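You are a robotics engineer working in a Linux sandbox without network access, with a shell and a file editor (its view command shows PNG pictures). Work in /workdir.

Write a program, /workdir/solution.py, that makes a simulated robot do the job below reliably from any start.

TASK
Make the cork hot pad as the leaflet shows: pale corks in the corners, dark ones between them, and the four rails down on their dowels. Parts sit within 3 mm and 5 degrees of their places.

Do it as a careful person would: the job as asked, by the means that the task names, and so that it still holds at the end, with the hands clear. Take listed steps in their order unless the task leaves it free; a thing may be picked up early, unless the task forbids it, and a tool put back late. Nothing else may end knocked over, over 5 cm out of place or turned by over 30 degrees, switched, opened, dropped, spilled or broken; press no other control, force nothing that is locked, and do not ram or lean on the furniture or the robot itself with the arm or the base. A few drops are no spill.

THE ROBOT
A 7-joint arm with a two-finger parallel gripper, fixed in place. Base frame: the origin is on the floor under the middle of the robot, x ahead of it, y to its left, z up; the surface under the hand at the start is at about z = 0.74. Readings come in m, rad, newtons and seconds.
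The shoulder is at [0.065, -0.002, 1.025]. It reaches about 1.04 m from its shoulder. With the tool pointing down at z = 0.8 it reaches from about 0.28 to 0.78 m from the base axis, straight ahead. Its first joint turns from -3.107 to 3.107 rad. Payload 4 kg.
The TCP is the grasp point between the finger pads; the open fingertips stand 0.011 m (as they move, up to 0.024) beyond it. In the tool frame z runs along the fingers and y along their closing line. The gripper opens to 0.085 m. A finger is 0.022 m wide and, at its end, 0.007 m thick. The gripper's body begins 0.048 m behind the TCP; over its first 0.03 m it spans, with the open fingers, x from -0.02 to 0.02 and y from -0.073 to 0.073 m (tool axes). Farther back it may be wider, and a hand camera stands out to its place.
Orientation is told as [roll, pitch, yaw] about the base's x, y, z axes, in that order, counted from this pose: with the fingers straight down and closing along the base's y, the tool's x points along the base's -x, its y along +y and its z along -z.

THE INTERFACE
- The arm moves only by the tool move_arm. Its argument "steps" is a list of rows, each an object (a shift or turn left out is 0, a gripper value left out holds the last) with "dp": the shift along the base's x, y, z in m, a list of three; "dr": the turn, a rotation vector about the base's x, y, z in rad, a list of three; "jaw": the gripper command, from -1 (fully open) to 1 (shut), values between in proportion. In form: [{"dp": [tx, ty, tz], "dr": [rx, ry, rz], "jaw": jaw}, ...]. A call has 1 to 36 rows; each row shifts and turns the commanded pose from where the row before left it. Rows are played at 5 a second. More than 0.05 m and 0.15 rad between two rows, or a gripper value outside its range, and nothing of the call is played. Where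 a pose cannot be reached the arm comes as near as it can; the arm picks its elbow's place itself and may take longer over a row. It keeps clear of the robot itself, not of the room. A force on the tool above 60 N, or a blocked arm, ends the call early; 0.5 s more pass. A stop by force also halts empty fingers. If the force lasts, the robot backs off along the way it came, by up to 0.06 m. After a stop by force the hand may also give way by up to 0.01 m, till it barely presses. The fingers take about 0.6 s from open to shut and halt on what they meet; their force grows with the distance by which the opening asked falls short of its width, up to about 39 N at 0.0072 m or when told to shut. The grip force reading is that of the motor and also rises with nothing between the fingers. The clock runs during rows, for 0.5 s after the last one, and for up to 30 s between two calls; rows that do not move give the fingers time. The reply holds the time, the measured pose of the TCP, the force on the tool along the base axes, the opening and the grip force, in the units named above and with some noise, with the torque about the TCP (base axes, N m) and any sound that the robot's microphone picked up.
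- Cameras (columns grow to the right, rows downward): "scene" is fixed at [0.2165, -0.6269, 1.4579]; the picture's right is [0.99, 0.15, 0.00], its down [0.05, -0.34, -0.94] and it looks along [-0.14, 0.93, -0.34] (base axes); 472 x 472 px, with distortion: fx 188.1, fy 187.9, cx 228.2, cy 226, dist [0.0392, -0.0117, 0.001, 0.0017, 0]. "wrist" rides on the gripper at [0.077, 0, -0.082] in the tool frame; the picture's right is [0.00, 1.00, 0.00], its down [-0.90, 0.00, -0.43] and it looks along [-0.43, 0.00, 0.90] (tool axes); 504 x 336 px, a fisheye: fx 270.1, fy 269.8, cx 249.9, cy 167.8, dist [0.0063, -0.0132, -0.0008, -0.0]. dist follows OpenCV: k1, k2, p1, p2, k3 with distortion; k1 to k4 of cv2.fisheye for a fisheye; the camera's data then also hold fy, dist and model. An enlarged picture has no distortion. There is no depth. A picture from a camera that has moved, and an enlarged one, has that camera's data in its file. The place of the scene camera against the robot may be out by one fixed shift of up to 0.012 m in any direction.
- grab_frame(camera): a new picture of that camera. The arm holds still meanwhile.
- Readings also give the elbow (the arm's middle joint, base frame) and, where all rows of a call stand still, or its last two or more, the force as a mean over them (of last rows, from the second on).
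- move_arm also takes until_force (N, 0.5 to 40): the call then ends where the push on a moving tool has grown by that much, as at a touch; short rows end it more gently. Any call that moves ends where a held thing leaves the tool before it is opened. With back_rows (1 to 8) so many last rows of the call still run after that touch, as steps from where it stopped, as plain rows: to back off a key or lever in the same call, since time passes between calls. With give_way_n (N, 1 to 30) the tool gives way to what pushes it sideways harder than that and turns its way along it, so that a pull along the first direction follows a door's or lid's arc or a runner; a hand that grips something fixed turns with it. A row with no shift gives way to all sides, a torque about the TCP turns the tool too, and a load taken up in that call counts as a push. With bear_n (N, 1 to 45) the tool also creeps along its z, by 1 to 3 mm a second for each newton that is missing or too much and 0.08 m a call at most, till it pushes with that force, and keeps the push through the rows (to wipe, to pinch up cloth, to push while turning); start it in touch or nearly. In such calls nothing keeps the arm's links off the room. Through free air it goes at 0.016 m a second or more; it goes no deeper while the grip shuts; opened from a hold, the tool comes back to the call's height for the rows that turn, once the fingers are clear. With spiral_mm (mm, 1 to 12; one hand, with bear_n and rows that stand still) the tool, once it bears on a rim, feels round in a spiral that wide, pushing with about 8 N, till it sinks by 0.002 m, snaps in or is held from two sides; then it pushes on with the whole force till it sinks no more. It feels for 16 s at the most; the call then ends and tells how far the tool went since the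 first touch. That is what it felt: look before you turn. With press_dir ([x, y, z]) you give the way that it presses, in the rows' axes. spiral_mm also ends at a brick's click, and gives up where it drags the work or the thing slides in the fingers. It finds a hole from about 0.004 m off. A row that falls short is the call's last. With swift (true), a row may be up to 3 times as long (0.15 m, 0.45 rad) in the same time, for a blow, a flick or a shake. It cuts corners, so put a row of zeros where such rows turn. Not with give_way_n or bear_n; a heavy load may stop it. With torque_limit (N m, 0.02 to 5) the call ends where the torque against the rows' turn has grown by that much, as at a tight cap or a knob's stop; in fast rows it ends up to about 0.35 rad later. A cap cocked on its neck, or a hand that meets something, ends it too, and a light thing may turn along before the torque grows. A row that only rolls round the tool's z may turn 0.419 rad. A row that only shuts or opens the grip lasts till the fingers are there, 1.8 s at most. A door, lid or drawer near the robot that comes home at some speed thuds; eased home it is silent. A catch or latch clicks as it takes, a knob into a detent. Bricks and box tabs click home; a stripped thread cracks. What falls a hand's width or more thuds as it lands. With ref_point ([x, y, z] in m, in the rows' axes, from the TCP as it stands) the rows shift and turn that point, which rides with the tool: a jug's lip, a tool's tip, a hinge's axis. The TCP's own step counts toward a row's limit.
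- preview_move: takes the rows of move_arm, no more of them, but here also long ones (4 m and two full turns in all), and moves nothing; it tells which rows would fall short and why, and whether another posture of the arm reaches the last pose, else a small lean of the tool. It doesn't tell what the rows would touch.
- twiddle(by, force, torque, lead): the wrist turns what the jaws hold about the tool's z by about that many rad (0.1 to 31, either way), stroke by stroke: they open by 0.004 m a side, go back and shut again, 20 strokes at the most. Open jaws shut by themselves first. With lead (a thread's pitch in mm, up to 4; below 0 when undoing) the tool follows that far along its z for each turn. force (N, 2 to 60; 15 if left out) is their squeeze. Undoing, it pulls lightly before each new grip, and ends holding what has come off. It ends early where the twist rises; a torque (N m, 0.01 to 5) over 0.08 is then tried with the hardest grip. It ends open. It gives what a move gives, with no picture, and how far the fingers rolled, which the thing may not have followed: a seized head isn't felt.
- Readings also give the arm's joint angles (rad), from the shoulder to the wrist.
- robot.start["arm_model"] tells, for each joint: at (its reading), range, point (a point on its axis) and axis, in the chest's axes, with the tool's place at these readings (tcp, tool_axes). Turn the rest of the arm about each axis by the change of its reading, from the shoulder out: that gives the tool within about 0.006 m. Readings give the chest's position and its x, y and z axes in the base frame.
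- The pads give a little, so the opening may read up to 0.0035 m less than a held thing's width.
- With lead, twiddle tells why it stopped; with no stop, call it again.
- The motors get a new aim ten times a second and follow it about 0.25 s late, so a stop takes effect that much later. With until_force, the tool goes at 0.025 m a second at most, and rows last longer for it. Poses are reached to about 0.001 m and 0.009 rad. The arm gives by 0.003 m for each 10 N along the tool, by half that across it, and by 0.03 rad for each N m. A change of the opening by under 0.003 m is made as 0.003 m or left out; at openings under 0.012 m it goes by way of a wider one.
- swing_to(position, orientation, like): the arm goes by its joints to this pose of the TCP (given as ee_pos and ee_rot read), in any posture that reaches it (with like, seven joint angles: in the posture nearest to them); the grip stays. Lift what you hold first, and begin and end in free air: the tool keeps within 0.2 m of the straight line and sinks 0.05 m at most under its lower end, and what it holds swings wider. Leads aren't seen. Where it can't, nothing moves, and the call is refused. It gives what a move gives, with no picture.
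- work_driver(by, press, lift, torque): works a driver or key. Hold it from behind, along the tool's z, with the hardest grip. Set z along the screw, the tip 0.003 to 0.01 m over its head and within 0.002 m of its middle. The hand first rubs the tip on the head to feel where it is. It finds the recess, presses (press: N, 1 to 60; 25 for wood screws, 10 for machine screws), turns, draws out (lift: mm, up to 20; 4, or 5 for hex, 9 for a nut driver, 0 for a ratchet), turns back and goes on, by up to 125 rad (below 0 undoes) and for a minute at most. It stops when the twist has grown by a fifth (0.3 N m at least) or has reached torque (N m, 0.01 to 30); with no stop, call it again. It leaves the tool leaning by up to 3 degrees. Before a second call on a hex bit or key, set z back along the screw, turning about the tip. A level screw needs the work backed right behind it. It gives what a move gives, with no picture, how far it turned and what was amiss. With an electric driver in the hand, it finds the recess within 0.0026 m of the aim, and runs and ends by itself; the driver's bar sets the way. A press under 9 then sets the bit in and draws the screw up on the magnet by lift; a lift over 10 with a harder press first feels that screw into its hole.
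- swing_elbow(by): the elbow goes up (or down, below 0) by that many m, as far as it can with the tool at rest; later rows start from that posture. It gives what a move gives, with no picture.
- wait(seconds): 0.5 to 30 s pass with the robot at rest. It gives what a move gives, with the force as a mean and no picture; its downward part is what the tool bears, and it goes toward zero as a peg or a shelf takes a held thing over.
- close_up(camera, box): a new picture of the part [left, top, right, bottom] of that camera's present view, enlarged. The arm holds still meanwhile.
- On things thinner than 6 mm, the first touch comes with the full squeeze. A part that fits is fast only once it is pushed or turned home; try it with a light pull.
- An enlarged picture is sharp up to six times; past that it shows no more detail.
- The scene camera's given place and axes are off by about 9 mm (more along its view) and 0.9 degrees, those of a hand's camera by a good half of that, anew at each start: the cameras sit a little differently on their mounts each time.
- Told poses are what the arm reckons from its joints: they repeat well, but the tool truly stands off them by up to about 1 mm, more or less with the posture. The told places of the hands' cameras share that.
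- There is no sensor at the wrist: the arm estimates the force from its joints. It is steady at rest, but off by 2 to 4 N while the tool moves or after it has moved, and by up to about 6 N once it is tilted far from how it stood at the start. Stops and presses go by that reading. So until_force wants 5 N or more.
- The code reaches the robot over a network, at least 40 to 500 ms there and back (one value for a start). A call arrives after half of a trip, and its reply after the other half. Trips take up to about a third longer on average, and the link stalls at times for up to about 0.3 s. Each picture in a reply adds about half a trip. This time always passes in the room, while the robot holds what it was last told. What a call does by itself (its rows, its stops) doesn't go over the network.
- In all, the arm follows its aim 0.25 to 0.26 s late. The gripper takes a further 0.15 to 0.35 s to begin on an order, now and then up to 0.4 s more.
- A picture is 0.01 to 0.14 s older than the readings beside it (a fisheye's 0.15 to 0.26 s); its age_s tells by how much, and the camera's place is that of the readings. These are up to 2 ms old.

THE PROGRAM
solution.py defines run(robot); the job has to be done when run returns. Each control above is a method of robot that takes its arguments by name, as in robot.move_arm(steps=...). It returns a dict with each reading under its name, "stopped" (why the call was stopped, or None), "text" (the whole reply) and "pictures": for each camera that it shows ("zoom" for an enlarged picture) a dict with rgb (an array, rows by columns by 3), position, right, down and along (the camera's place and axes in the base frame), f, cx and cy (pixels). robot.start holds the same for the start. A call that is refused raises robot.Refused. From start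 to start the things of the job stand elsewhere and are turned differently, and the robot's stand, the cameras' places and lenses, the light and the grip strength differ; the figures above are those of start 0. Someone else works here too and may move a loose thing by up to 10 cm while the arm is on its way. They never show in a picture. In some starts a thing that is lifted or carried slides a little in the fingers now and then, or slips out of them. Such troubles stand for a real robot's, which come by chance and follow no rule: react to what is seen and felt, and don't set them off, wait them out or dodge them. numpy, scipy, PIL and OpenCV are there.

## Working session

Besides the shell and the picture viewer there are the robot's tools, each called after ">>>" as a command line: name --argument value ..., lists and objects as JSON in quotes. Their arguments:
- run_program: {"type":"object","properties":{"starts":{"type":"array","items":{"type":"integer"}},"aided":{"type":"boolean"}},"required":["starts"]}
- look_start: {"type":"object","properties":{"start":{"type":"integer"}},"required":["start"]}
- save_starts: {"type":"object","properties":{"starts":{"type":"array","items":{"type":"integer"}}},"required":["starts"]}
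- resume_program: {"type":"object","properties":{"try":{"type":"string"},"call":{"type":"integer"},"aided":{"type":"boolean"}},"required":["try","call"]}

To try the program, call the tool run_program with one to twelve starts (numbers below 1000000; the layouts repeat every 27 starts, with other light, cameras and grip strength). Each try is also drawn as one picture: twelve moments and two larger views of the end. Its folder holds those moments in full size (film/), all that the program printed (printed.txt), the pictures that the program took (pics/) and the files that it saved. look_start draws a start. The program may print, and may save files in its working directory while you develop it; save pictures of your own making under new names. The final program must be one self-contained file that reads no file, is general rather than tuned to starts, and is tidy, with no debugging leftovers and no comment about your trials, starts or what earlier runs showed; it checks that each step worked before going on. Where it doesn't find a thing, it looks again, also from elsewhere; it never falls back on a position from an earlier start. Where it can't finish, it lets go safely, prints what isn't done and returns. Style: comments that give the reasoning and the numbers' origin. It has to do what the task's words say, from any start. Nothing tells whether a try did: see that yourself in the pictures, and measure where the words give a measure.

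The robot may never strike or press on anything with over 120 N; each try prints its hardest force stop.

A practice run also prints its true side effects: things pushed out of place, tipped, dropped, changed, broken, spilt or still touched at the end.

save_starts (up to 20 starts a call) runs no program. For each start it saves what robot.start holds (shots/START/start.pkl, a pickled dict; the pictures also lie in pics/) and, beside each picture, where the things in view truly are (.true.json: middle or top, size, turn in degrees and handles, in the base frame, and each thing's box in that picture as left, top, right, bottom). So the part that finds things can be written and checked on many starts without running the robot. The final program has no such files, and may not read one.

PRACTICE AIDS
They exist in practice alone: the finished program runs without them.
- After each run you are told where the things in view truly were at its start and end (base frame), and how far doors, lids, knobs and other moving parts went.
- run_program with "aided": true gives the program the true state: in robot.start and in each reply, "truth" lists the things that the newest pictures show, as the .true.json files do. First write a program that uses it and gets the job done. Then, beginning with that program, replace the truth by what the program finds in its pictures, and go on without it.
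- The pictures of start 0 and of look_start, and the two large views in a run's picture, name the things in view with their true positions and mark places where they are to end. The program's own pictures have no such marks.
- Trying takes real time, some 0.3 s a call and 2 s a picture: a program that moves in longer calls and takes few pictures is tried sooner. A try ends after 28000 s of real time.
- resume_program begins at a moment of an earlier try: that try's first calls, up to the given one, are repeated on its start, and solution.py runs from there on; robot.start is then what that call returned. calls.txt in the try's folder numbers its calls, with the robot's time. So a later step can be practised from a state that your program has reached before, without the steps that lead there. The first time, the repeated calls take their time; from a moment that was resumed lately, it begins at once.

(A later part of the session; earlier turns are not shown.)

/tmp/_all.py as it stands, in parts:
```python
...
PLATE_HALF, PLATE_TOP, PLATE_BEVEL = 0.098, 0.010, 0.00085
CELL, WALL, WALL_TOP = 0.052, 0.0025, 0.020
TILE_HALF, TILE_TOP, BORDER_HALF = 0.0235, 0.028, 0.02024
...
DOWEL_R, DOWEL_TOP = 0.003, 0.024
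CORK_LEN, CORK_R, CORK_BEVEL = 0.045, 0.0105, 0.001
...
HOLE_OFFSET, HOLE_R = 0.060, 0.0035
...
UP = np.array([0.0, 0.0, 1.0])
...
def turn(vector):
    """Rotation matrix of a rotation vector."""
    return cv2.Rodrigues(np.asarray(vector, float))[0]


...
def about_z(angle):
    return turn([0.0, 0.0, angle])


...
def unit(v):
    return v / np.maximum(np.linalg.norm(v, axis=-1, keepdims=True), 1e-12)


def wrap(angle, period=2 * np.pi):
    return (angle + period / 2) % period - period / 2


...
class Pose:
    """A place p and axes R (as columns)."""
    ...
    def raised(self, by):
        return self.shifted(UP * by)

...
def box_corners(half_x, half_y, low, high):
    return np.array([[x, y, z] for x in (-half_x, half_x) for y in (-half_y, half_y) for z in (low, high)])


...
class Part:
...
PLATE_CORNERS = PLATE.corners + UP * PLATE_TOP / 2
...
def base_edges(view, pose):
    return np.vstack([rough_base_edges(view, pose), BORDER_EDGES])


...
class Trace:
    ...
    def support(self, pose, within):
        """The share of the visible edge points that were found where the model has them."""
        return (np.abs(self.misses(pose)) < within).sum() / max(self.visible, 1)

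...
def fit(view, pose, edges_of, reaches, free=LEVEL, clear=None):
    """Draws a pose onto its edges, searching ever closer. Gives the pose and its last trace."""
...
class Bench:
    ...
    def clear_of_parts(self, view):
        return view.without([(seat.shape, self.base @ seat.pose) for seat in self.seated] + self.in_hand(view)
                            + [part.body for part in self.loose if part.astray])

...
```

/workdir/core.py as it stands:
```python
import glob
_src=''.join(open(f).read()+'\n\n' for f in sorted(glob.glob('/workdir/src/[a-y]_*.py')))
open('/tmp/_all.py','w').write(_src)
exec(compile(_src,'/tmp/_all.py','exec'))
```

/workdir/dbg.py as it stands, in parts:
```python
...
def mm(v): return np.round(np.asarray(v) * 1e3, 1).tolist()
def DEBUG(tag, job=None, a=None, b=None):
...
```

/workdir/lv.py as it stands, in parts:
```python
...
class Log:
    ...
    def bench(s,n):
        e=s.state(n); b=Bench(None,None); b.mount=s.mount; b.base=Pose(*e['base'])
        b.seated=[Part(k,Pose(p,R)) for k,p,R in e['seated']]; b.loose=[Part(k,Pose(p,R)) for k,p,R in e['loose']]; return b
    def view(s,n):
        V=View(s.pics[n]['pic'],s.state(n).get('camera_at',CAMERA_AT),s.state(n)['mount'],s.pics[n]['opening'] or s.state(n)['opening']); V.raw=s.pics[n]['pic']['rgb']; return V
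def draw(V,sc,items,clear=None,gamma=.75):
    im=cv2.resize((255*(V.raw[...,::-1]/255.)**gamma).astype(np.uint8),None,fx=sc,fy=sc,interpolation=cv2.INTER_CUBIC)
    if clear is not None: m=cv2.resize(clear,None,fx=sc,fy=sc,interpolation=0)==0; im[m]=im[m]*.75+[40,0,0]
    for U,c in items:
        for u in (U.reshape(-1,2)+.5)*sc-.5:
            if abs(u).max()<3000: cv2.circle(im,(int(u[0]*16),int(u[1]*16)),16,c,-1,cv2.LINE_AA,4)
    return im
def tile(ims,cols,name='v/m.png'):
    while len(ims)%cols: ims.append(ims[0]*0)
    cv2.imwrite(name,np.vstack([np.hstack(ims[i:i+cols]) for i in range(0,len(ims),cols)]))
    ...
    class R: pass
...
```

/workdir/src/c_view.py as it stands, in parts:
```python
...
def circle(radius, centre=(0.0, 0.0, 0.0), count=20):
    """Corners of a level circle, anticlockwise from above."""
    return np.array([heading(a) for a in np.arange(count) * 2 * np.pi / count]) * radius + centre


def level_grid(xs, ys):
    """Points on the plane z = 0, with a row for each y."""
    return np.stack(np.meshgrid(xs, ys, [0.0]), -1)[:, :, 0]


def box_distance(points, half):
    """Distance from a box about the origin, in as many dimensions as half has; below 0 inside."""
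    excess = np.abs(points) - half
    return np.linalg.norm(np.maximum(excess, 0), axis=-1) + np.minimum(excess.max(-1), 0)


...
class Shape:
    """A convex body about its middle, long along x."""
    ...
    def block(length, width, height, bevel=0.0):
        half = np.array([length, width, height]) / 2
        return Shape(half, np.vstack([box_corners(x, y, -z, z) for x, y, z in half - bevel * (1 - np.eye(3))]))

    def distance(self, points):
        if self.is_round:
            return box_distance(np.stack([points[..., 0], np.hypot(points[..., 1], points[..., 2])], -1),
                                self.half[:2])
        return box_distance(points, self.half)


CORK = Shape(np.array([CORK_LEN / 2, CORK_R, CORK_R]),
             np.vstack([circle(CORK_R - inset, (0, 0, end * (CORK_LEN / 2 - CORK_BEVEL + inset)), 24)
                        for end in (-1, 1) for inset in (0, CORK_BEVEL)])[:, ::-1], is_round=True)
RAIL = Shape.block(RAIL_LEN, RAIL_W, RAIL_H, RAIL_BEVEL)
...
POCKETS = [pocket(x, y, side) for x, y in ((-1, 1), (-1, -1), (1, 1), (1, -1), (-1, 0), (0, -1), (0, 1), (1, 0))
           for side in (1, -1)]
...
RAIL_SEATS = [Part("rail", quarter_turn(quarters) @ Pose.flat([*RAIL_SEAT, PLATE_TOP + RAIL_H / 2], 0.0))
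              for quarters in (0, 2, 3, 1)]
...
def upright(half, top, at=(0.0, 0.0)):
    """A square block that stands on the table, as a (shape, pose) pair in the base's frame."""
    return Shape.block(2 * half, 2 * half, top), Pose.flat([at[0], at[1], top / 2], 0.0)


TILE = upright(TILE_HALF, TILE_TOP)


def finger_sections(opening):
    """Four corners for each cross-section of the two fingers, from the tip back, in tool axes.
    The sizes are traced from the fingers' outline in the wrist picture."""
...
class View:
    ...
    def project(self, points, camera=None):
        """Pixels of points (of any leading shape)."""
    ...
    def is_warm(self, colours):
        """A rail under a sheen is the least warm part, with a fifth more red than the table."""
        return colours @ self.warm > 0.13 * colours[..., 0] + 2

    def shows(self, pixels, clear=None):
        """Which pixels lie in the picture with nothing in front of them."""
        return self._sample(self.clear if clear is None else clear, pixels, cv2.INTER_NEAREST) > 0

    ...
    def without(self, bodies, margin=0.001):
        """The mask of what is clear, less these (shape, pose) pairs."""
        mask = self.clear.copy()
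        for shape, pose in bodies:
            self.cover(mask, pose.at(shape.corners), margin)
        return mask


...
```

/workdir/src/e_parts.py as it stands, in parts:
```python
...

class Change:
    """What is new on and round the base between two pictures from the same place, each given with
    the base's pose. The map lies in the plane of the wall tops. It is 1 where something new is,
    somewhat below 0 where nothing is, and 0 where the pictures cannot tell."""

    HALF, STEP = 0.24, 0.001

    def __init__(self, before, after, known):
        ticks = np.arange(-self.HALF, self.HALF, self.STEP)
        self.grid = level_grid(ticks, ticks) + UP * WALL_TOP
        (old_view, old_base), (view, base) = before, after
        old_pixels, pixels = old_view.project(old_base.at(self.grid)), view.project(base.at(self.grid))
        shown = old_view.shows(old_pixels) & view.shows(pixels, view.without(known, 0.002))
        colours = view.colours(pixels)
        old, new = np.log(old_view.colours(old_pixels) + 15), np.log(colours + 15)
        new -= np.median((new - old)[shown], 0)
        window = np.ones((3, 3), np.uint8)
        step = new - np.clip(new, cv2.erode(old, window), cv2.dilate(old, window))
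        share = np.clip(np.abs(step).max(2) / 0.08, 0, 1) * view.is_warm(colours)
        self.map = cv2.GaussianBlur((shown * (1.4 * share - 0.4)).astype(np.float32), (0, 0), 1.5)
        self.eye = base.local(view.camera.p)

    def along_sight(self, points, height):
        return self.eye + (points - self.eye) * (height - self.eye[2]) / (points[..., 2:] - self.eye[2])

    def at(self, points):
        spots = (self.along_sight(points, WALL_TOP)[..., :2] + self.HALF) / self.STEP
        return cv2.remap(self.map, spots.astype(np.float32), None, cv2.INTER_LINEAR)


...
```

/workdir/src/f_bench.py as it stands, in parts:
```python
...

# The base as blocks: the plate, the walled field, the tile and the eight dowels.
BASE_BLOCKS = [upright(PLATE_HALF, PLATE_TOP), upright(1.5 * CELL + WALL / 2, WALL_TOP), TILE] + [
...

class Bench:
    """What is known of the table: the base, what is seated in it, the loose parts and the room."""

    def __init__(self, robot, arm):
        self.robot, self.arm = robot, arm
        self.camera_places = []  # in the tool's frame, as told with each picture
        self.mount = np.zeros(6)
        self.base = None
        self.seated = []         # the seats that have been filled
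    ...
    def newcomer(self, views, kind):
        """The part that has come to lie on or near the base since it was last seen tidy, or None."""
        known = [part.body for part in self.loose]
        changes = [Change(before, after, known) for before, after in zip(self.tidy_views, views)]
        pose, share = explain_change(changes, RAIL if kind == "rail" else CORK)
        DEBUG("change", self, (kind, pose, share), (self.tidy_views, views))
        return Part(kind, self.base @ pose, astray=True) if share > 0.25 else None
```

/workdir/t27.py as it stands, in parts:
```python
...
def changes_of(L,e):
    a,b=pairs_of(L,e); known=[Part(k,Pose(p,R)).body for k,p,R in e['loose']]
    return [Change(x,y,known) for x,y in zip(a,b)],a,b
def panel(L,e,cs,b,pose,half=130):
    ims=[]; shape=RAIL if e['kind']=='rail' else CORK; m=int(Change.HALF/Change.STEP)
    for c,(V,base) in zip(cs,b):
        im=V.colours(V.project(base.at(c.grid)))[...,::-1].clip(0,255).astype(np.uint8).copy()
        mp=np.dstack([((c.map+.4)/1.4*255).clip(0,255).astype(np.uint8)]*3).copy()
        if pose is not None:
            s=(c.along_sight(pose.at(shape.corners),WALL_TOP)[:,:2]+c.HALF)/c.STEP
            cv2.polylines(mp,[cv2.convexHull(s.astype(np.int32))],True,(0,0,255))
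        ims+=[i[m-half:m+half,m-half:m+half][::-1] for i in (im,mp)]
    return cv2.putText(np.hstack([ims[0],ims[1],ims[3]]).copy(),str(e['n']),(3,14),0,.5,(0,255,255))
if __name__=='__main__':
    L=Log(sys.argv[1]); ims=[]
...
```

```bash
cd /workdir; python3 - <<'Q'
p='src/e_parts.py'; s=open(p).read()
old=s[s.index('class Change:'):]
new='''PLAN_HALF, PLAN_STEP = 0.24, 0.001
PLAN = level_grid(*[np.arange(-PLAN_HALF, PLAN_HALF, PLAN_STEP)] * 2) + UP * WALL_TOP     # in the base's frame


def read_plan(layer, points):
    spots = (points[..., :2] + PLAN_HALF) / PLAN_STEP
    return cv2.remap(layer, spots.astype(np.float32), None, cv2.INTER_LINEAR)


def relief(seated):
    """The height of what a fallen part can come to rest on, all over the plan."""
    floors = [(Shape.block(CELL - WALL, CELL / 2 - WALL, 0.0), seat.pose.raised(-CORK_R)) for seat in POCKETS]
    heights = np.zeros(PLAN.shape[:2], np.float32)
    for shape, pose in BASE_BLOCKS + floors + [part.body for part in seated]:
        local = pose.local(PLAN)
        inside = box_distance(local[..., :2], shape.half[:2]) < 0
        heights[inside] = pose.p[2] + shape.half_height(local[inside][:, 1])
    return heights


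class Change:
    """What is new on and round the base between two pictures from the same place, each given with
    the base's pose. The map is 1 where something new is, somewhat below 0 where nothing is, and
    0 where the pictures cannot tell. Grain changes a colour by 2 %, and a shadow darkens all
    three channels alike, by up to half."""

    def __init__(self, before, after, known):
        (old_view, old_base), (view, base) = before, after
        old_pixels, pixels = old_view.project(old_base.at(PLAN)), view.project(base.at(PLAN))
        shown = old_view.shows(old_pixels) & view.shows(pixels, view.without(known, 0.002))
        colours = view.colours(pixels)
        old, new = np.log(old_view.colours(old_pixels) + 15), np.log(colours + 15)
        new -= np.median((new - old)[shown], 0)
        window = np.ones((3, 3), np.uint8)
        step = new - np.clip(new, cv2.erode(old, window), cv2.dilate(old, window))
        shadow = np.clip(-step.mean(2), 0, 0.6)
        evidence = np.abs(step + shadow[..., None]).max(2) / 0.07 + np.minimum(shadow / 0.2, 0.35)
        share = np.minimum(evidence, 1) * view.is_warm(colours)
        self.map = cv2.GaussianBlur((shown * (1.4 * share - 0.4)).astype(np.float32), (0, 0), 1.5)
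        self.eye = base.local(view.camera.p)

    def at(self, points):
        """The map's value along the line of sight through each point."""
        return read_plan(self.map, self.eye + (points - self.eye) * (WALL_TOP - self.eye[2])
                         / (points[..., 2:] - self.eye[2]))


def explain_change(changes, shape, heights):
    """The pose, in the base's frame, at which a part at rest on the relief covers most of what is
    new in all views, and how well it does. The search starts from many poses over the new spots
    and breeds the best of them, with ever smaller changes."""
    spots = PLAN[changes[0].map > 0.6]
    if len(spots) < 100:
        return None, 0.0
    length, width = shape.half[:2]
    along, across = np.arange(0.001 - length, length, 0.002), np.linspace(-0.9, 0.9, 7) * width
    underside = level_grid(along, across).reshape(-1, 3)
    body = np.vstack([circle(radius * width, UP * x, 8)[:, ::-1] for radius in (0.4, 0.9)
                      for x in np.linspace(-0.95, 0.95, 12) * length])
    slopes = np.tan(np.linspace(-1, 1, 41) * (0.55 if shape.is_round else 0.25))

    def placed(points, middles, axes):
        side = unit(np.cross(UP, axes))
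        return middles[:, None] + points @ np.stack([axes, side, np.cross(axes, side)], 1)

    def rested(guesses):
        """Each x, y and yaw with the slope that lets its middle sink lowest."""
        middles, axes = guesses * [1, 1, 0], np.stack([np.cos(guesses[:, 2]), np.sin(guesses[:, 2]), 0 * guesses[:, 2]], 1)
        ground = read_plan(heights, placed(underside, middles, axes)).reshape(len(guesses), len(across), -1)
        needed = (ground + shape.half_height(across)[:, None]).max(1)
        levels = (needed[:, None] - slopes[:, None] * along).max(2) + 0.001 * np.abs(slopes)
        middles[:, 2], axes[:, 2] = levels.min(1), slopes[levels.argmin(1)]
        return middles, unit(axes)

    random = np.random.default_rng(0)
    guesses = random.choice(spots, 1500) * [1, 1, 0] + random.uniform(0, np.pi, (1500, 1)) * UP
    for spread in np.geomspace(0.006, 0.0005, 10):
        middles, axes = rested(guesses)
        scores = np.mean([change.at(placed(body, middles, axes)).mean(1) for change in changes], 0)
        best = np.argsort(-scores)[:40]
        guesses = guesses[best.repeat(20)] + random.normal(size=(800, 3)) * spread / [1, 1, length]
    x, y, z = axes[best[0]]
    return Pose(middles[best[0]], about_z(np.arctan2(y, x)) @ turn([0, -np.arcsin(z), 0])), scores[best[0]]
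'''
s=s.replace(old,new); open(p,'w').write(s)

p='src/c_view.py'; s=open(p).read()
s=s.replace('''    def distance(self, points):
        if self.is_round:''','''    def half_height(self, y):
        return np.sqrt(self.half[2] ** 2 - self.is_round * y ** 2)

    def distance(self, points):
        if self.is_round:''')
s=s.replace('''TILE = upright(TILE_HALF, TILE_TOP)
''','''TILE = upright(TILE_HALF, TILE_TOP)
# The base as blocks: the plate, the walled field, the tile and the eight dowels.
BASE_BLOCKS = [upright(PLATE_HALF, PLATE_TOP), upright(1.5 * CELL + WALL / 2, WALL_TOP), TILE] + [
    upright(DOWEL_R, DOWEL_TOP, seat.pose.at([end * HOLE_OFFSET, 0, 0])) for seat in RAIL_SEATS for end in (-1, 1)]
''')
open(p,'w').write(s)
p='src/f_bench.py'; s=open(p).read()
a=s.index('# The base as blocks'); b=s.index('class Bench:')
s=s[:a]+s[b:]
s=s.replace('RAIL if kind == "rail" else CORK)\n        DEBUG','RAIL if kind == "rail" else CORK, relief(self.seated))\n        DEBUG')
open(p,'w').write(s)

s=open('t27.py').read()
s=s.replace("m=int(Change.HALF/Change.STEP)","m=int(PLAN_HALF/PLAN_STEP)").replace("c.grid","PLAN")
s=s.replace("s=(c.along_sight(pose.at(shape.corners),WALL_TOP)[:,:2]+c.HALF)/c.STEP","P=pose.at(shape.corners); s=((c.eye+(P-c.eye)*(WALL_TOP-c.eye[2])/(P[:,2:]-c.eye[2]))[:,:2]+PLAN_HALF)/PLAN_STEP")
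s=s[:s.index("if __name__")]+'''def truth_near(L,e,pose):
    B=Pose(*e['base']); t=[x for x in L.pics[e['n']]['truth'] or [] if e['kind'] in x['name']]
    if not t or pose is None: return ''
    x=min(t,key=lambda x:np.linalg.norm(B.local(x['centre'])-pose.p)); d=pose.p-B.local(x['centre'])
    return f"err {mm(d)} yaw {round(np.degrees(wrap(pose.yaw+B.yaw-np.radians(x['yaw']),np.pi)))} tilt {round(np.degrees(np.arcsin(pose.R[2,0])))}/{x['tilt']}" if np.linalg.norm(d)<.03 else 'no truth'
if __name__=='__main__':
    ims=[]
    for arg in sys.argv[1:]:
        run,_,ns=arg.partition(':'); L=Log(run); last=None
        for i,e in enumerate(L.L):
            if e['tag']=='lost': last=None
            if e['tag']=='change' and (str(e['n']) in ns.split(',') if ns else last is None):
                last=e; cs,a,b=changes_of(L,e); t=time.time(); pose,sc=explain_change(cs,RAIL if e['kind']=='rail' else CORK,relief(L.bench(e['n']).seated))
                print(run,e['n'],e['kind'],round(sc,2),pose and mm(pose.p),truth_near(L,e,pose)); ims.append(panel(L,e,cs,b,pose))
    tile(ims,2)
'''
open('t27.py','w').write(s)
Q
./build.sh dbg.py inj.py; time python3 t27.py 019_start64 019_start89 018_start89
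```

```text
019_start64 159 pale 0.9 [13.7, -36.0, 30.5] err [-1.7, 1.0, -0.3] yaw -3 tilt 0/0
019_start89 138 pale 0.62 [-60.7, 46.6, 40.1] err [-6.3, 8.8, -2.1] yaw 17 tilt -6/0
019_start89 212 pale 0.99 [-163.3, 57.4, 10.5] err [-0.3, 0.5, -0.7] yaw 0 tilt 0/28
019_start89 255 pale 0.82 [-22.5, 51.7, 32.9] err [-2.6, 0.0, -0.3] yaw 1 tilt -30/32
018_start89 59 pale 0.91 [-53.3, 64.6, 20.5] err [-1.6, 1.5, -0.7] yaw 0 tilt 0/0
real	0m4.813s
user	0m4.925s
sys	0m0.159s
```

View /workdir/v/m.png

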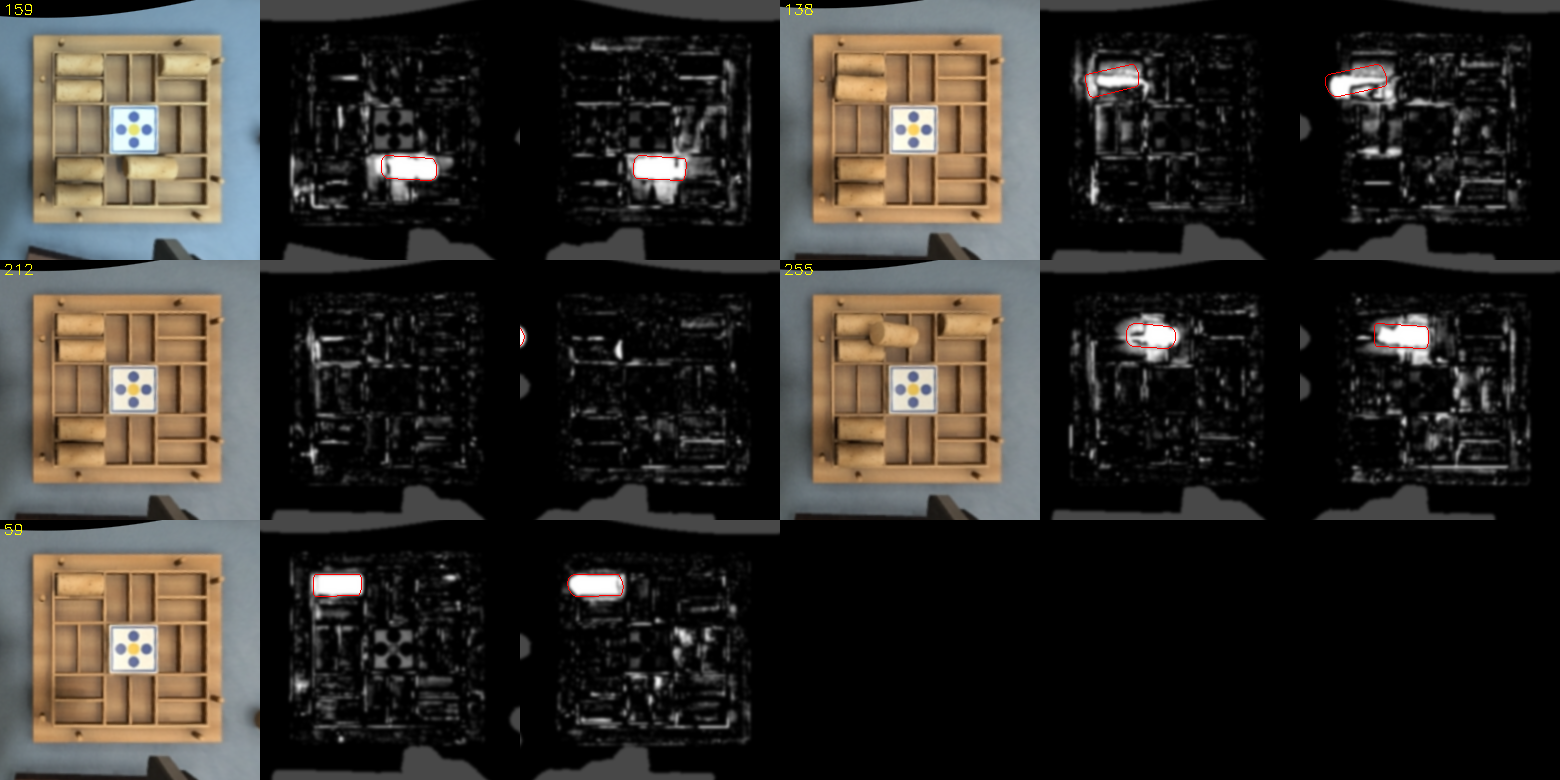

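>>> run_program --starts '[89,64,61]' --aided true

```text
start 89: the program ran to its end; ended at 789 s after 461 calls; force stops 0; side effects: none; picture: runs/020_start89/film.png
truly, at the start (base frame, m): hot pad base middle [0.424, 0.439, 0.754], turned -37.0 degrees; frame rail middle [0.313, 0.341, 0.748], turned -39.0 degrees; frame rail middle [0.299, 0.278, 0.748], turned -51.0 degrees; frame rail middle [0.171, 0.624, 0.748], turned 34.0 degrees; frame rail middle [0.739, 0.254, 0.748], turned 75.0 degrees; pale wine cork middle [0.605, 0.258, 0.751], turned -48.0 degrees; pale wine cork middle [0.268, 0.493, 0.751], turned -49.0 degrees; pale wine cork middle [0.314, 0.714, 0.751], turned -31.0 degrees; pale wine cork middle [0.474, 0.134, 0.751], turned -44.0 degrees; pale wine cork middle [0.201, 0.561, 0.751], turned 88.0 degrees; pale wine cork middle [0.229, 0.466, 0.751], turned -36.0 degrees; pale wine cork middle [0.369, 0.661, 0.751], turned 37.0 degrees; pale wine cork middle [0.503, 0.278, 0.751], turned -53.0 degrees; dark wine cork middle [0.7, 0.38, 0.751], turned -124.0 degrees; dark wine cork middle [0.296, 0.537, 0.751], turned -34.0 degrees; dark wine cork middle [0.144, 0.411, 0.751], turned -41.0 degrees
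truly, at the end (base frame, m): hot pad base middle [0.424, 0.439, 0.754], turned -37.0 degrees; frame rail middle [0.313, 0.341, 0.748], turned -39.0 degrees; frame rail middle [0.299, 0.278, 0.748], turned -51.0 degrees; frame rail middle [0.171, 0.624, 0.748], turned 34.0 degrees; frame rail middle [0.739, 0.254, 0.748], turned 75.0 degrees; pale wine cork middle [0.442, 0.376, 0.761], turned -38.0 degrees; pale wine cork middle [0.422, 0.521, 0.761], turned -38.0 degrees; pale wine cork middle [0.314, 0.714, 0.751], turned -31.0 degrees; pale wine cork middle [0.504, 0.458, 0.761], turned -37.0 degrees; pale wine cork middle [0.343, 0.418, 0.761], turned 143.0 degrees; pale wine cork middle [0.405, 0.501, 0.761], turned -37.0 degrees; pale wine cork middle [0.489, 0.438, 0.761], turned -37.0 degrees; pale wine cork middle [0.359, 0.439, 0.761], turned -37.0 degrees; dark wine cork middle [0.7, 0.38, 0.751], turned -124.0 degrees; dark wine cork middle [0.296, 0.537, 0.751], turned -34.0 degrees; dark wine cork middle [0.144, 0.411, 0.751], turned -41.0 degrees
Not finished: no pale cork could be found and taken. Still missing: 8 x dark cork, 1 x pale cork, 4 x rail

start 64: the program ran to its end; ended at 1769 s after 1048 calls; force stops 0; side effects: none; picture: runs/020_start64/film.png
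truly, at the start (base frame, m): hot pad base middle [0.494, 0.326, 0.754], turned -42.0 degrees; frame rail middle [0.377, 0.223, 0.748], turned -55.0 degrees; frame rail middle [0.351, 0.143, 0.748], turned -37.0 degrees; frame rail middle [0.218, 0.606, 0.748], turned 32.0 degrees; frame rail middle [0.713, 0.091, 0.748], turned 31.0 degrees; pale wine cork middle [0.696, 0.268, 0.751], turned -92.0 degrees; pale wine cork middle [0.298, 0.397, 0.751], turned -41.0 degrees; pale wine cork middle [0.387, 0.599, 0.751], turned -57.0 degrees; pale wine cork middle [0.508, 0.012, 0.751], turned -31.0 degrees; pale wine cork middle [0.201, 0.336, 0.751], turned -13.0 degrees; pale wine cork middle [0.228, 0.257, 0.751], turned -37.0 degrees; pale wine cork middle [0.432, 0.478, 0.751], turned -52.0 degrees; pale wine cork middle [0.564, 0.162, 0.751], turned -64.0 degrees; dark wine cork middle [0.747, 0.226, 0.751], turned -28.0 degrees; dark wine cork middle [0.347, 0.445, 0.751], turned -36.0 degrees; dark wine cork middle [0.169, 0.405, 0.751], turned -81.0 degrees
truly, at the end (base frame, m): hot pad base middle [0.491, 0.329, 0.754], turned -42.0 degrees; frame rail middle [0.544, 0.401, 0.758], turned -42.0 degrees; frame rail middle [0.42, 0.382, 0.758], turned 48.0 degrees; frame rail middle [0.33, 0.435, 0.749], turned -37.0 degrees; frame rail middle [0.439, 0.258, 0.758], turned -42.0 degrees; pale wine cork middle [0.557, 0.323, 0.761], turned -42.0 degrees; pale wine cork middle [0.505, 0.265, 0.761], turned -42.0 degrees; pale wine cork middle [0.478, 0.393, 0.761], turned -42.0 degrees; pale wine cork middle [0.573, 0.342, 0.761], turned -42.0 degrees; pale wine cork middle [0.486, 0.247, 0.761], turned -42.0 degrees; pale wine cork middle [0.427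, 0.335, 0.761], turned -42.0 degrees; pale wine cork middle [0.496, 0.411, 0.761], turned -42.0 degrees; pale wine cork middle [0.409, 0.316, 0.761], turned -42.0 degrees; dark wine cork middle [0.537, 0.36, 0.761], turned 48.0 degrees; dark wine cork middle [0.52, 0.304, 0.761], turned 49.0 degrees; dark wine cork middle [0.448, 0.299, 0.761], turned -132.0 degrees
Not finished: no rail could be found and taken. Still missing: 1 x rail

start 61: the program ran to its end; ended at 421 s after 243 calls; force stops 0; side effects: none; picture: runs/020_start61/film.png
truly, at the start (base frame, m): hot pad base middle [0.528, 0.463, 0.754], turned -43.0 degrees; frame rail middle [0.427, 0.366, 0.748], turned -38.0 degrees; frame rail middle [0.363, 0.28, 0.748], turned -63.0 degrees; frame rail middle [0.173, 0.576, 0.748], turned 23.0 degrees; frame rail middle [0.677, 0.126, 0.748], turned 24.0 degrees; pale wine cork middle [0.696, 0.432, 0.751], turned -45.0 degrees; pale wine cork middle [0.366, 0.513, 0.751], turned -43.0 degrees; pale wine cork middle [0.417, 0.702, 0.751], turned -30.0 degrees; pale wine cork middle [0.489, 0.164, 0.751], turned -11.0 degrees; pale wine cork middle [0.299, 0.549, 0.751], turned -156.0 degrees; pale wine cork middle [0.269, 0.414, 0.751], turned -41.0 degrees; pale wine cork middle [0.442, 0.632, 0.751], turned -54.0 degrees; pale wine cork middle [0.587, 0.278, 0.751], turned -63.0 degrees; dark wine cork middle [0.74, 0.307, 0.751], turned -32.0 degrees; dark wine cork middle [0.397, 0.565, 0.751], turned -68.0 degrees; dark wine cork middle [0.2, 0.418, 0.751], turned -52.0 degrees
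truly, at the end (base frame, m): hot pad base middle [0.532, 0.466, 0.754], turned -45.0 degrees; frame rail middle [0.427, 0.366, 0.748], turned -38.0 degrees; frame rail middle [0.363, 0.28, 0.748], turned -63.0 degrees; frame rail middle [0.173, 0.576, 0.748], turned 23.0 degrees; frame rail middle [0.677, 0.126, 0.748], turned 24.0 degrees; pale wine cork middle [0.696, 0.432, 0.751], turned -45.0 degrees; pale wine cork middle [0.419, 0.313, 0.751], turned -43.0 degrees; pale wine cork middle [0.417, 0.702, 0.751], turned -30.0 degrees; pale wine cork middle [0.358, 0.512, 0.751], turned -34.0 degrees; pale wine cork middle [0.628, 0.32, 0.751], turned 139.0 degrees; pale wine cork middle [0.521, 0.529, 0.761], turned -45.0 degrees; pale wine cork middle [0.54, 0.548, 0.761], turned -45.0 degrees; pale wine cork middle [0.468, 0.475, 0.761], turned -45.0 degrees; dark wine cork middle [0.74, 0.307, 0.751], turned -32.0 degrees; dark wine cork middle [0.397, 0.565, 0.751], turned -68.0 degrees; dark wine cork middle [0.2, 0.418, 0.751], turned -52.0 degrees
Not finished: a pale cork would not go into its place. Still missing: 8 x dark cork, 5 x pale cork, 4 x rail
```

```bash
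cd /workdir; cat > ij.py <<'Q'
# compact story of a run: one line per event of interest
import sys,glob,re
for d in sorted(glob.glob(f'runs/{sys.argv[1]}*')):
    lo=int(sys.argv[2]) if len(sys.argv)>2 else 0; hi=int(sys.argv[3]) if len(sys.argv)>3 else 10**6
    out=[]; prev=''
    for l in open(d+'/log.txt'):
        w=l.split()
        if len(w)<3 or not w[0].isdigit(): out.append('\n'+l.rstrip()[:150]); continue
        if not lo<=int(w[0])<=hi: continue
        n,tag=w[0],w[2]; r=re.sub(r'\.\d(?=[,\]])','',' '.join(w[3:])).replace(', ',',')
        if tag=='INJECT': out.append(f'\n{n} INJ {w[3]}')
        elif tag=='lost' and prev!='INJECT': out.append(f'\n{n} SLIP')
        elif tag=='change': out.append(f'{n}:chg {r[5:]}')
        elif tag=='misfit' and float(w[3])<25: out.append(f'mf{w[3]}')
        elif tag=='take': out.append(f'{n}:FAIL '+' '.join(re.search(r'(pale|dark|rail) (\[.*?\]) w (\S+).*play (\S+) open (\S+).*err \[.*,(.*)\]',r).groups()))
        elif tag=='shifted': out.append('shifted')
        elif tag=='touched' and abs(float(w[3]))>1.2: out.append(f'{n}:T{w[3]}')
        elif tag=='slid' and float(w[3])>.5: out.append(f'{n}:slid{w[3]}')
        elif tag=='hover' and w[3]=='False': out.append(f'{n}:unsure')
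        elif tag=='stop' and 'changed by as much' not in l: out.append(f'\n{n} STOP {r[:90]}')
        elif tag in('sound','drawn'): out.append(f'{n}:{tag}')
        if tag!='track': prev=tag
    print('==',d,' | '.join(out).replace(' | \n','\n'))
Q
python3 ij.py 020
```

```text
== runs/020_start61 
51 INJ pale | 57:chg 0.97 [5,-2,38] -180 0 | shifted | 71:chg 0.0
106 INJ pale | 112:chg 0.94 [11,14,38] -178 0 | shifted | 126:chg 0.03 [-2,1,38] 133 0
179 INJ pale | 185:chg 0.93 [-105,-77,23] -172 -32 | shifted | 199:chg 0.3 [187,160,10] 43 0 | 203:chg 0.29 [187,160,10] 43 0 | 207:chg 0.3 [188,160,10] 44 0 | 211:chg 0.29 [188,160,10] 43 0 | 215:chg 0.35 [-12,-147,10] -173 0 | 221:chg 0.28 [187,159,10] 44 0 | 225:chg 0.28 [188,160,10] 43 0 | 229:chg 0.28 [188,160,10] 43 0 | 233:chg 0.26 [189,161,10] 43 0 | 237:chg 0.28 [188,160,10] 44 0 | 241:chg 0.28 [188,160,10] 44 0
== runs/020_start64 52:unsure | 58:unsure
85 INJ pale | 91:chg 0.96 [7,-18,38] 175 0 | shifted | 105:chg 0.0
162 INJ pale | 168:chg 0.85 [53,64,22] 6 -5 | mf4.7 | 171:T6.8 | shifted | 186:chg 0.0
221 INJ pale | 227:chg 0.91 [52,64,20] 0 0 | mf0.8 | 230:T7.9 | shifted | 245:chg 0.6 [174,-104,10] -1 0 | 249:chg 0.0
346 INJ dark | 352:chg 0.9 [-47,-2,29] 61 -22 | shifted | 366:chg 0.09 [-151,-32,10] 65 0
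399 INJ dark | 405:chg 0.91 [33,18,32] 99 28 | shifted | 419:chg 0.12 [136,-12,10] 96 0
452 INJ dark | 458:chg 0.88 [-10,-69,27] 104 -19 | mf23.0
463 STOP move_arm stopped in row 5: the held thing left the tool; the commanded pose is now the mea | 464:FAIL dark [-10,-69,27] 45.0 16.0 61.6 0 | 469:chg 0.86 [-11,-63,26] 102 -16 | mf17.2
475 STOP move_arm stopped in row 3: the held thing left the tool; the commanded pose is now the mea
476 SLIP | 481:chg 0.86 [-11,-61,26] 99 -14 | mf15.0 | shifted | 495:chg -0.11 [-14,5,38] 88 0
571 INJ dark | 577:chg -0.04 [-16,4,38] 94 0
610 INJ dark | 616:chg 0.88 [23,-15,39] 109 -3 | shifted | 630:chg -0.1 [-15,4,38] 90 0 | shifted
705 INJ dark | 711:chg 0.72 [-23,-30,39] 84 -2 | shifted | 725:chg 0.3 [-156,-26,10] 84 0 | 729:chg -0.04 [-16,-3,38] 86 0
763 INJ rail | 769:chg 0.0
809 INJ rail | 815:chg 0.87 [-89,-30,34] 1 14
823 STOP move_arm stopped in row 15: the held thing left the tool; the commanded pose is now the me
824 SLIP | 829:chg 0.95 [-159,-47,23] 4 10 | 835:FAIL rail [-159,-47,23] 18.0 16.0 33.6 0 | 840:chg 0.95 [-159,-43,23] 3 10 | 846:FAIL rail [-159,-43,23] 18.0 16.0 34.0 0 | 851:chg 0.94 [-159,-42,23] 4 10 | 857:FAIL rail [-159,-42,23] 18.0 16.0 34.0 0 | 862:chg 0.95 [-160,-40,23] 3 10 | 868:FAIL rail [-160,-40,23] 18.0 16.0 33.6 0 | 873:chg 0.94 [-158,-37,24] 3 10
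878 STOP move_arm stopped in row 5: the held thing left the tool; the commanded pose is now the mea | 879:FAIL rail [-158,-37,24] 18.0 16.0 33.6 2 | 884:chg 0.95 [-159,-39,23] 5 10 | 890:FAIL rail [-159,-39,23] 18.0 16.0 34.4 1 | 895:chg 0.94 [-161,-37,19] 4 7 | shifted | 909:chg -0.09 [-8,113,29] 77 -14
== runs/020_start89 
132 INJ pale | 138:chg 0.69 [-57,50,37] 0 0 | shifted | 152:chg 0.22 [-160,63,10] 0 0
185 INJ pale | 191:chg 0.95 [-3,36,29] 179 -22 | shifted | 205:chg 0.0
258 INJ pale | 264:chg 0.98 [3,-6,38] -1 0 | shifted | 278:chg 0.01 [-201,-259,10] 88 0
```

```bash
cd /workdir; awk '$1>320' runs/020_start89/log.txt | cut -c1-150 | head -30; echo; awk '$1>=48 && $1<=64' runs/020_start64/log.txt | cut -c1-150
```

```text
322 t558.0 side (79, 0.29) [4.7, -3.2, 0.0]
326 t563.9 track (264, 0.97, 36.5) ([3.2, -0.8, 0.0], 0.07)
328 t567.5 side (80, 0.26) [6.9, -5.3, 0.0]
332 t573.4 track (264, 0.97, 36.5) ([1.3, -0.9, 0.0], -0.05)
334 t577.0 side (82, 0.29) [4.1, -2.7, 0.0]
338 t582.9 track (262, 0.97, 37.1) ([2.3, -2.0, 0.0], 0.01)
340 t586.5 side (87, 0.23) [4.8, 1.2, 0.0]
344 t592.3 track (261, 0.97, 36.0) ([3.1, -2.0, 0.0], -0.01)
346 t596.0 side (95, 0.2) [4.8, 0.6, 0.0]
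350 t601.9 track (262, 0.97, 35.6) ([2.4, 0.2, 0.0], 0.06)
352 t605.5 side (77, 0.34) [4.9, -2.5, 0.0]
356 t611.4 track (261, 0.97, 35.8) ([1.3, -0.8, 0.0], -0.08)
358 t615.0 side (86, 0.27) [5.4, -2.9, 0.0]
362 t620.9 track (262, 0.97, 37.1) ([2.2, -2.6, 0.0], 0.09)
364 t624.5 side (84, 0.3) [4.8, -2.7, 0.0]
368 t630.4 track (264, 0.97, 36.5) ([3.9, -0.3, 0.0], -0.07)
370 t634.0 side (87, 0.21) [5.5, -2.5, 0.0]
374 t639.9 track (264, 0.97, 36.7) ([3.7, -0.7, 0.0], 0.06)
376 t643.5 side (82, 0.16) [5.9, 0.4, 0.0]
380 t649.4 track (262, 0.97, 36.4) ([2.2, -1.2, 0.0], -0.03)
382 t653.0 side (90, 0.23) [4.4, -2.7, 0.0]
386 t658.9 track (262, 0.97, 36.4) ([3.6, -1.0, 0.0], 0.06)
388 t662.5 side (72, 0.26) [5.8, -5.1, 0.0]
392 t668.3 track (262, 0.97, 37.2) ([1.8, -2.3, 0.0], 0.03)
394 t672.0 side (82, 0.26) [5.0, -2.5, 0.0]
398 t677.8 track (263, 0.97, 36.5) ([4.3, -1.2, 0.0], -0.07)
400 t681.4 side (94, 0.18) [6.1, -1.2, 0.0]
404 t687.3 track (265, 0.97, 36.9) ([3.5, -0.8, 0.0], -0.05)
406 t690.9 side (74, 0.38) [6.3, -5.9, 0.0]
410 t696.8 track (263, 0.97, 36.6) ([4.1, -0.5, 0.0], 0.05)

49 t77.2 gripped pale [-147.0, 71.5, 10.5] w 45.0 lean 0.0 play 16.0 open 44.8 F [-0.62 -1.6   0.65] err [0.4, 0.6, -0.0]
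52 t80.3 track (136, 0.66, 15.5) ([0.4, -2.2, 0.0], -0.07)
52 t80.3 hover False [493.3, 326.9, 739.1] -41.77
56 t86.5 track (226, 0.97, 21.0) ([3.6, -0.5, 0.0], -0.01)
58 t88.7 track (132, 0.67, 10.6) ([0.2, -2.6, 0.0], -0.02)
58 t88.7 hover False [493.9, 326.6, 739.1] -41.77
62 t95.0 track (225, 0.97, 20.5) ([2.1, 0.1, 0.0], 0.04)
64 t97.2 track (135, 0.8, 17.2) ([-0.0, -1.6, 0.0], -0.48)
64 t97.2 hover True [492.6, 325.2, 739.1] -42.21
```

```bash
cd /workdir; python3 - <<'Q'
from lv import *
ims=[]
for run,n,n0 in (('020_start64',52,49),('018_start89',51,48)):
    L=Log(run); V=L.view(n); b=L.bench(n0); E=base_edges(V,b.base)
    im=draw(V,4,[(V.project(b.base.at(E[:,:3])),(0,0,255))],gamma=.7); ims.append(im[400:800,600:1900])
    P=b.base.at([[-.03,y,z] for y,z in ((.094,.01),(.098,.009),(.098,.007),(.098,.005),(.098,.003),(.098,.001),(.099,0),(.101,0),(.104,0))]); U=V.project(P); c=V.colours(U); print(U[:,1],c@V.warm,c[:,0],c[:,2], mm(b.base.local(V.camera.p)),sep='\n')
tile(ims,1)
Q
```

```text
[124.75 117.76 116.87 116.01 115.17 114.34 112.37 109.24 104.51]
[97.78 66.1  51.74 38.68 27.16 17.27  3.25 -0.71  0.7 ]
[176.58 108.81  88.79  77.44  71.83  68.43  73.44  88.93 105.44]
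[113.21  61.36  53.22  55.7   64.19  73.51 100.85 128.8  150.5 ]
[-56.7, 139.5, 161.1]
[127.32 120.72 119.87 119.03 118.22 117.42 115.55 112.59 108.11]
[102.93  62.45  44.32  30.52  21.64  14.41   5.23   3.49   3.5 ]
[185.33 102.44  74.76  66.99  70.85  74.28  85.52 108.13 121.86]
[ 91.78  44.55  33.91  40.63  54.82  66.69  89.44 116.55 131.85]
[-55.0, 142.7, 170.3]
```

View /workdir/v/m.png

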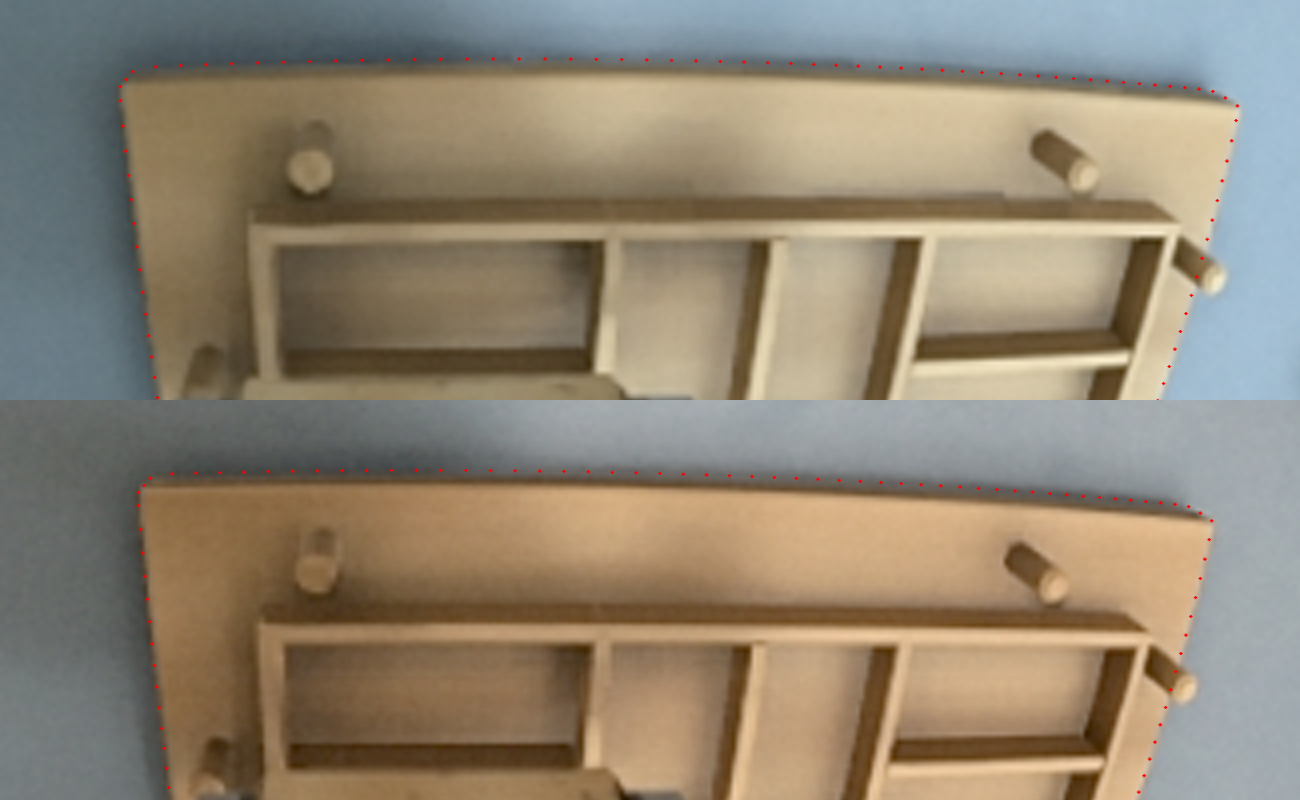

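```bash
cd /workdir; cat > t29.py <<'Q'
from lv import *
import core,sys
TOP=box_corners(PLATE_HALF-.0004,PLATE_HALF-.0004,PLATE_TOP-.0004,PLATE_TOP-.0004)
sil=core.PLATE_CORNERS.copy()
def fb(view,guess,clear):
    rough,_=fit(view,guess,rough_base_edges,(0.004,0.002),clear=clear); p,t=fit(view,rough,base_edges,(0.0015,0.001),clear=clear); return p,t,t.support(p,.0008)
for d in sorted(glob.glob('runs/01[3-9]*')+glob.glob('runs/02*')):
    try: L=Log(d[5:])
    except Exception: continue
    R=[]
    for e in L.L:
        if e['tag']=='hover' and 'camera_at' in e:
            n=e['n']; V=L.view(n); b=L.bench(n); b.held=Part('rail' if e['opening']<.03 else 'pale',Pose(*e['in_hand'])); clear=b.clear_of_parts(V)
            c=b.base.local(V.camera.p)
            if np.abs(c[:2]).max()<.1: continue
            row=[]
            for C in (sil,TOP):
                core.PLATE_CORNERS=C; p,t,s=fb(V,b.base,clear); row.append((p,s))
            R.append((row[0][1],row[1][1],np.linalg.norm(row[0][0].p-row[1][0].p)*1e3))
    if R: R=np.array(R); print(d[5:],len(R),'sil',R[:,0].min().round(2),R[:,0].mean().round(2),'top',R[:,1].min().round(2),R[:,1].mean().round(2),'diff',R[:,2].max().round(1),'sil wins by',(R[:,0]-R[:,1]).max().round(2))
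Q
python3 t29.py
```

```text
015_start15 6 sil 0.79 0.94 top 0.68 0.87 diff 2.9 sil wins by 0.29
015_start6 5 sil 0.97 0.98 top 0.82 0.94 diff 1.9 sil wins by 0.15
016_start54 4 sil 0.91 0.96 top 0.72 0.84 diff 2.6 sil wins by 0.24
016_start55 8 sil 0.82 0.92 top 0.56 0.88 diff 3.0 sil wins by 0.37
016_start59 8 sil 0.81 0.91 top 0.68 0.83 diff 2.7 sil wins by 0.23
016_start61 10 sil 0.77 0.87 top 0.83 0.92 diff 2.7 sil wins by 0.13
016_start62 4 sil 0.77 0.89 top 0.9 0.94 diff 3.0 sil wins by 0.04
016_start63 6 sil 0.88 0.94 top 0.7 0.89 diff 2.7 sil wins by 0.2
016_start64 6 sil 0.74 0.89 top 0.78 0.92 diff 2.2 sil wins by 0.05
016_start65 6 sil 0.83 0.92 top 0.81 0.86 diff 3.0 sil wins by 0.14
017_start89 1 sil 0.89 0.89 top 0.86 0.86 diff 1.9 sil wins by 0.03
018_start89 1 sil 0.76 0.76 top 0.94 0.94 diff 2.7 sil wins by -0.19
019_start64 3 sil 0.75 0.82 top 0.89 0.93 diff 2.6 sil wins by -0.03
019_start89 3 sil 0.77 0.87 top 0.84 0.9 diff 2.2 sil wins by 0.0
020_start61 2 sil 0.79 0.88 top 0.96 0.97 diff 2.7 sil wins by 0.02
020_start64 7 sil 0.65 0.81 top 0.75 0.91 diff 2.8 sil wins by 0.11
020_start89 4 sil 0.89 0.94 top 0.87 0.92 diff 2.4 sil wins by 0.1
```

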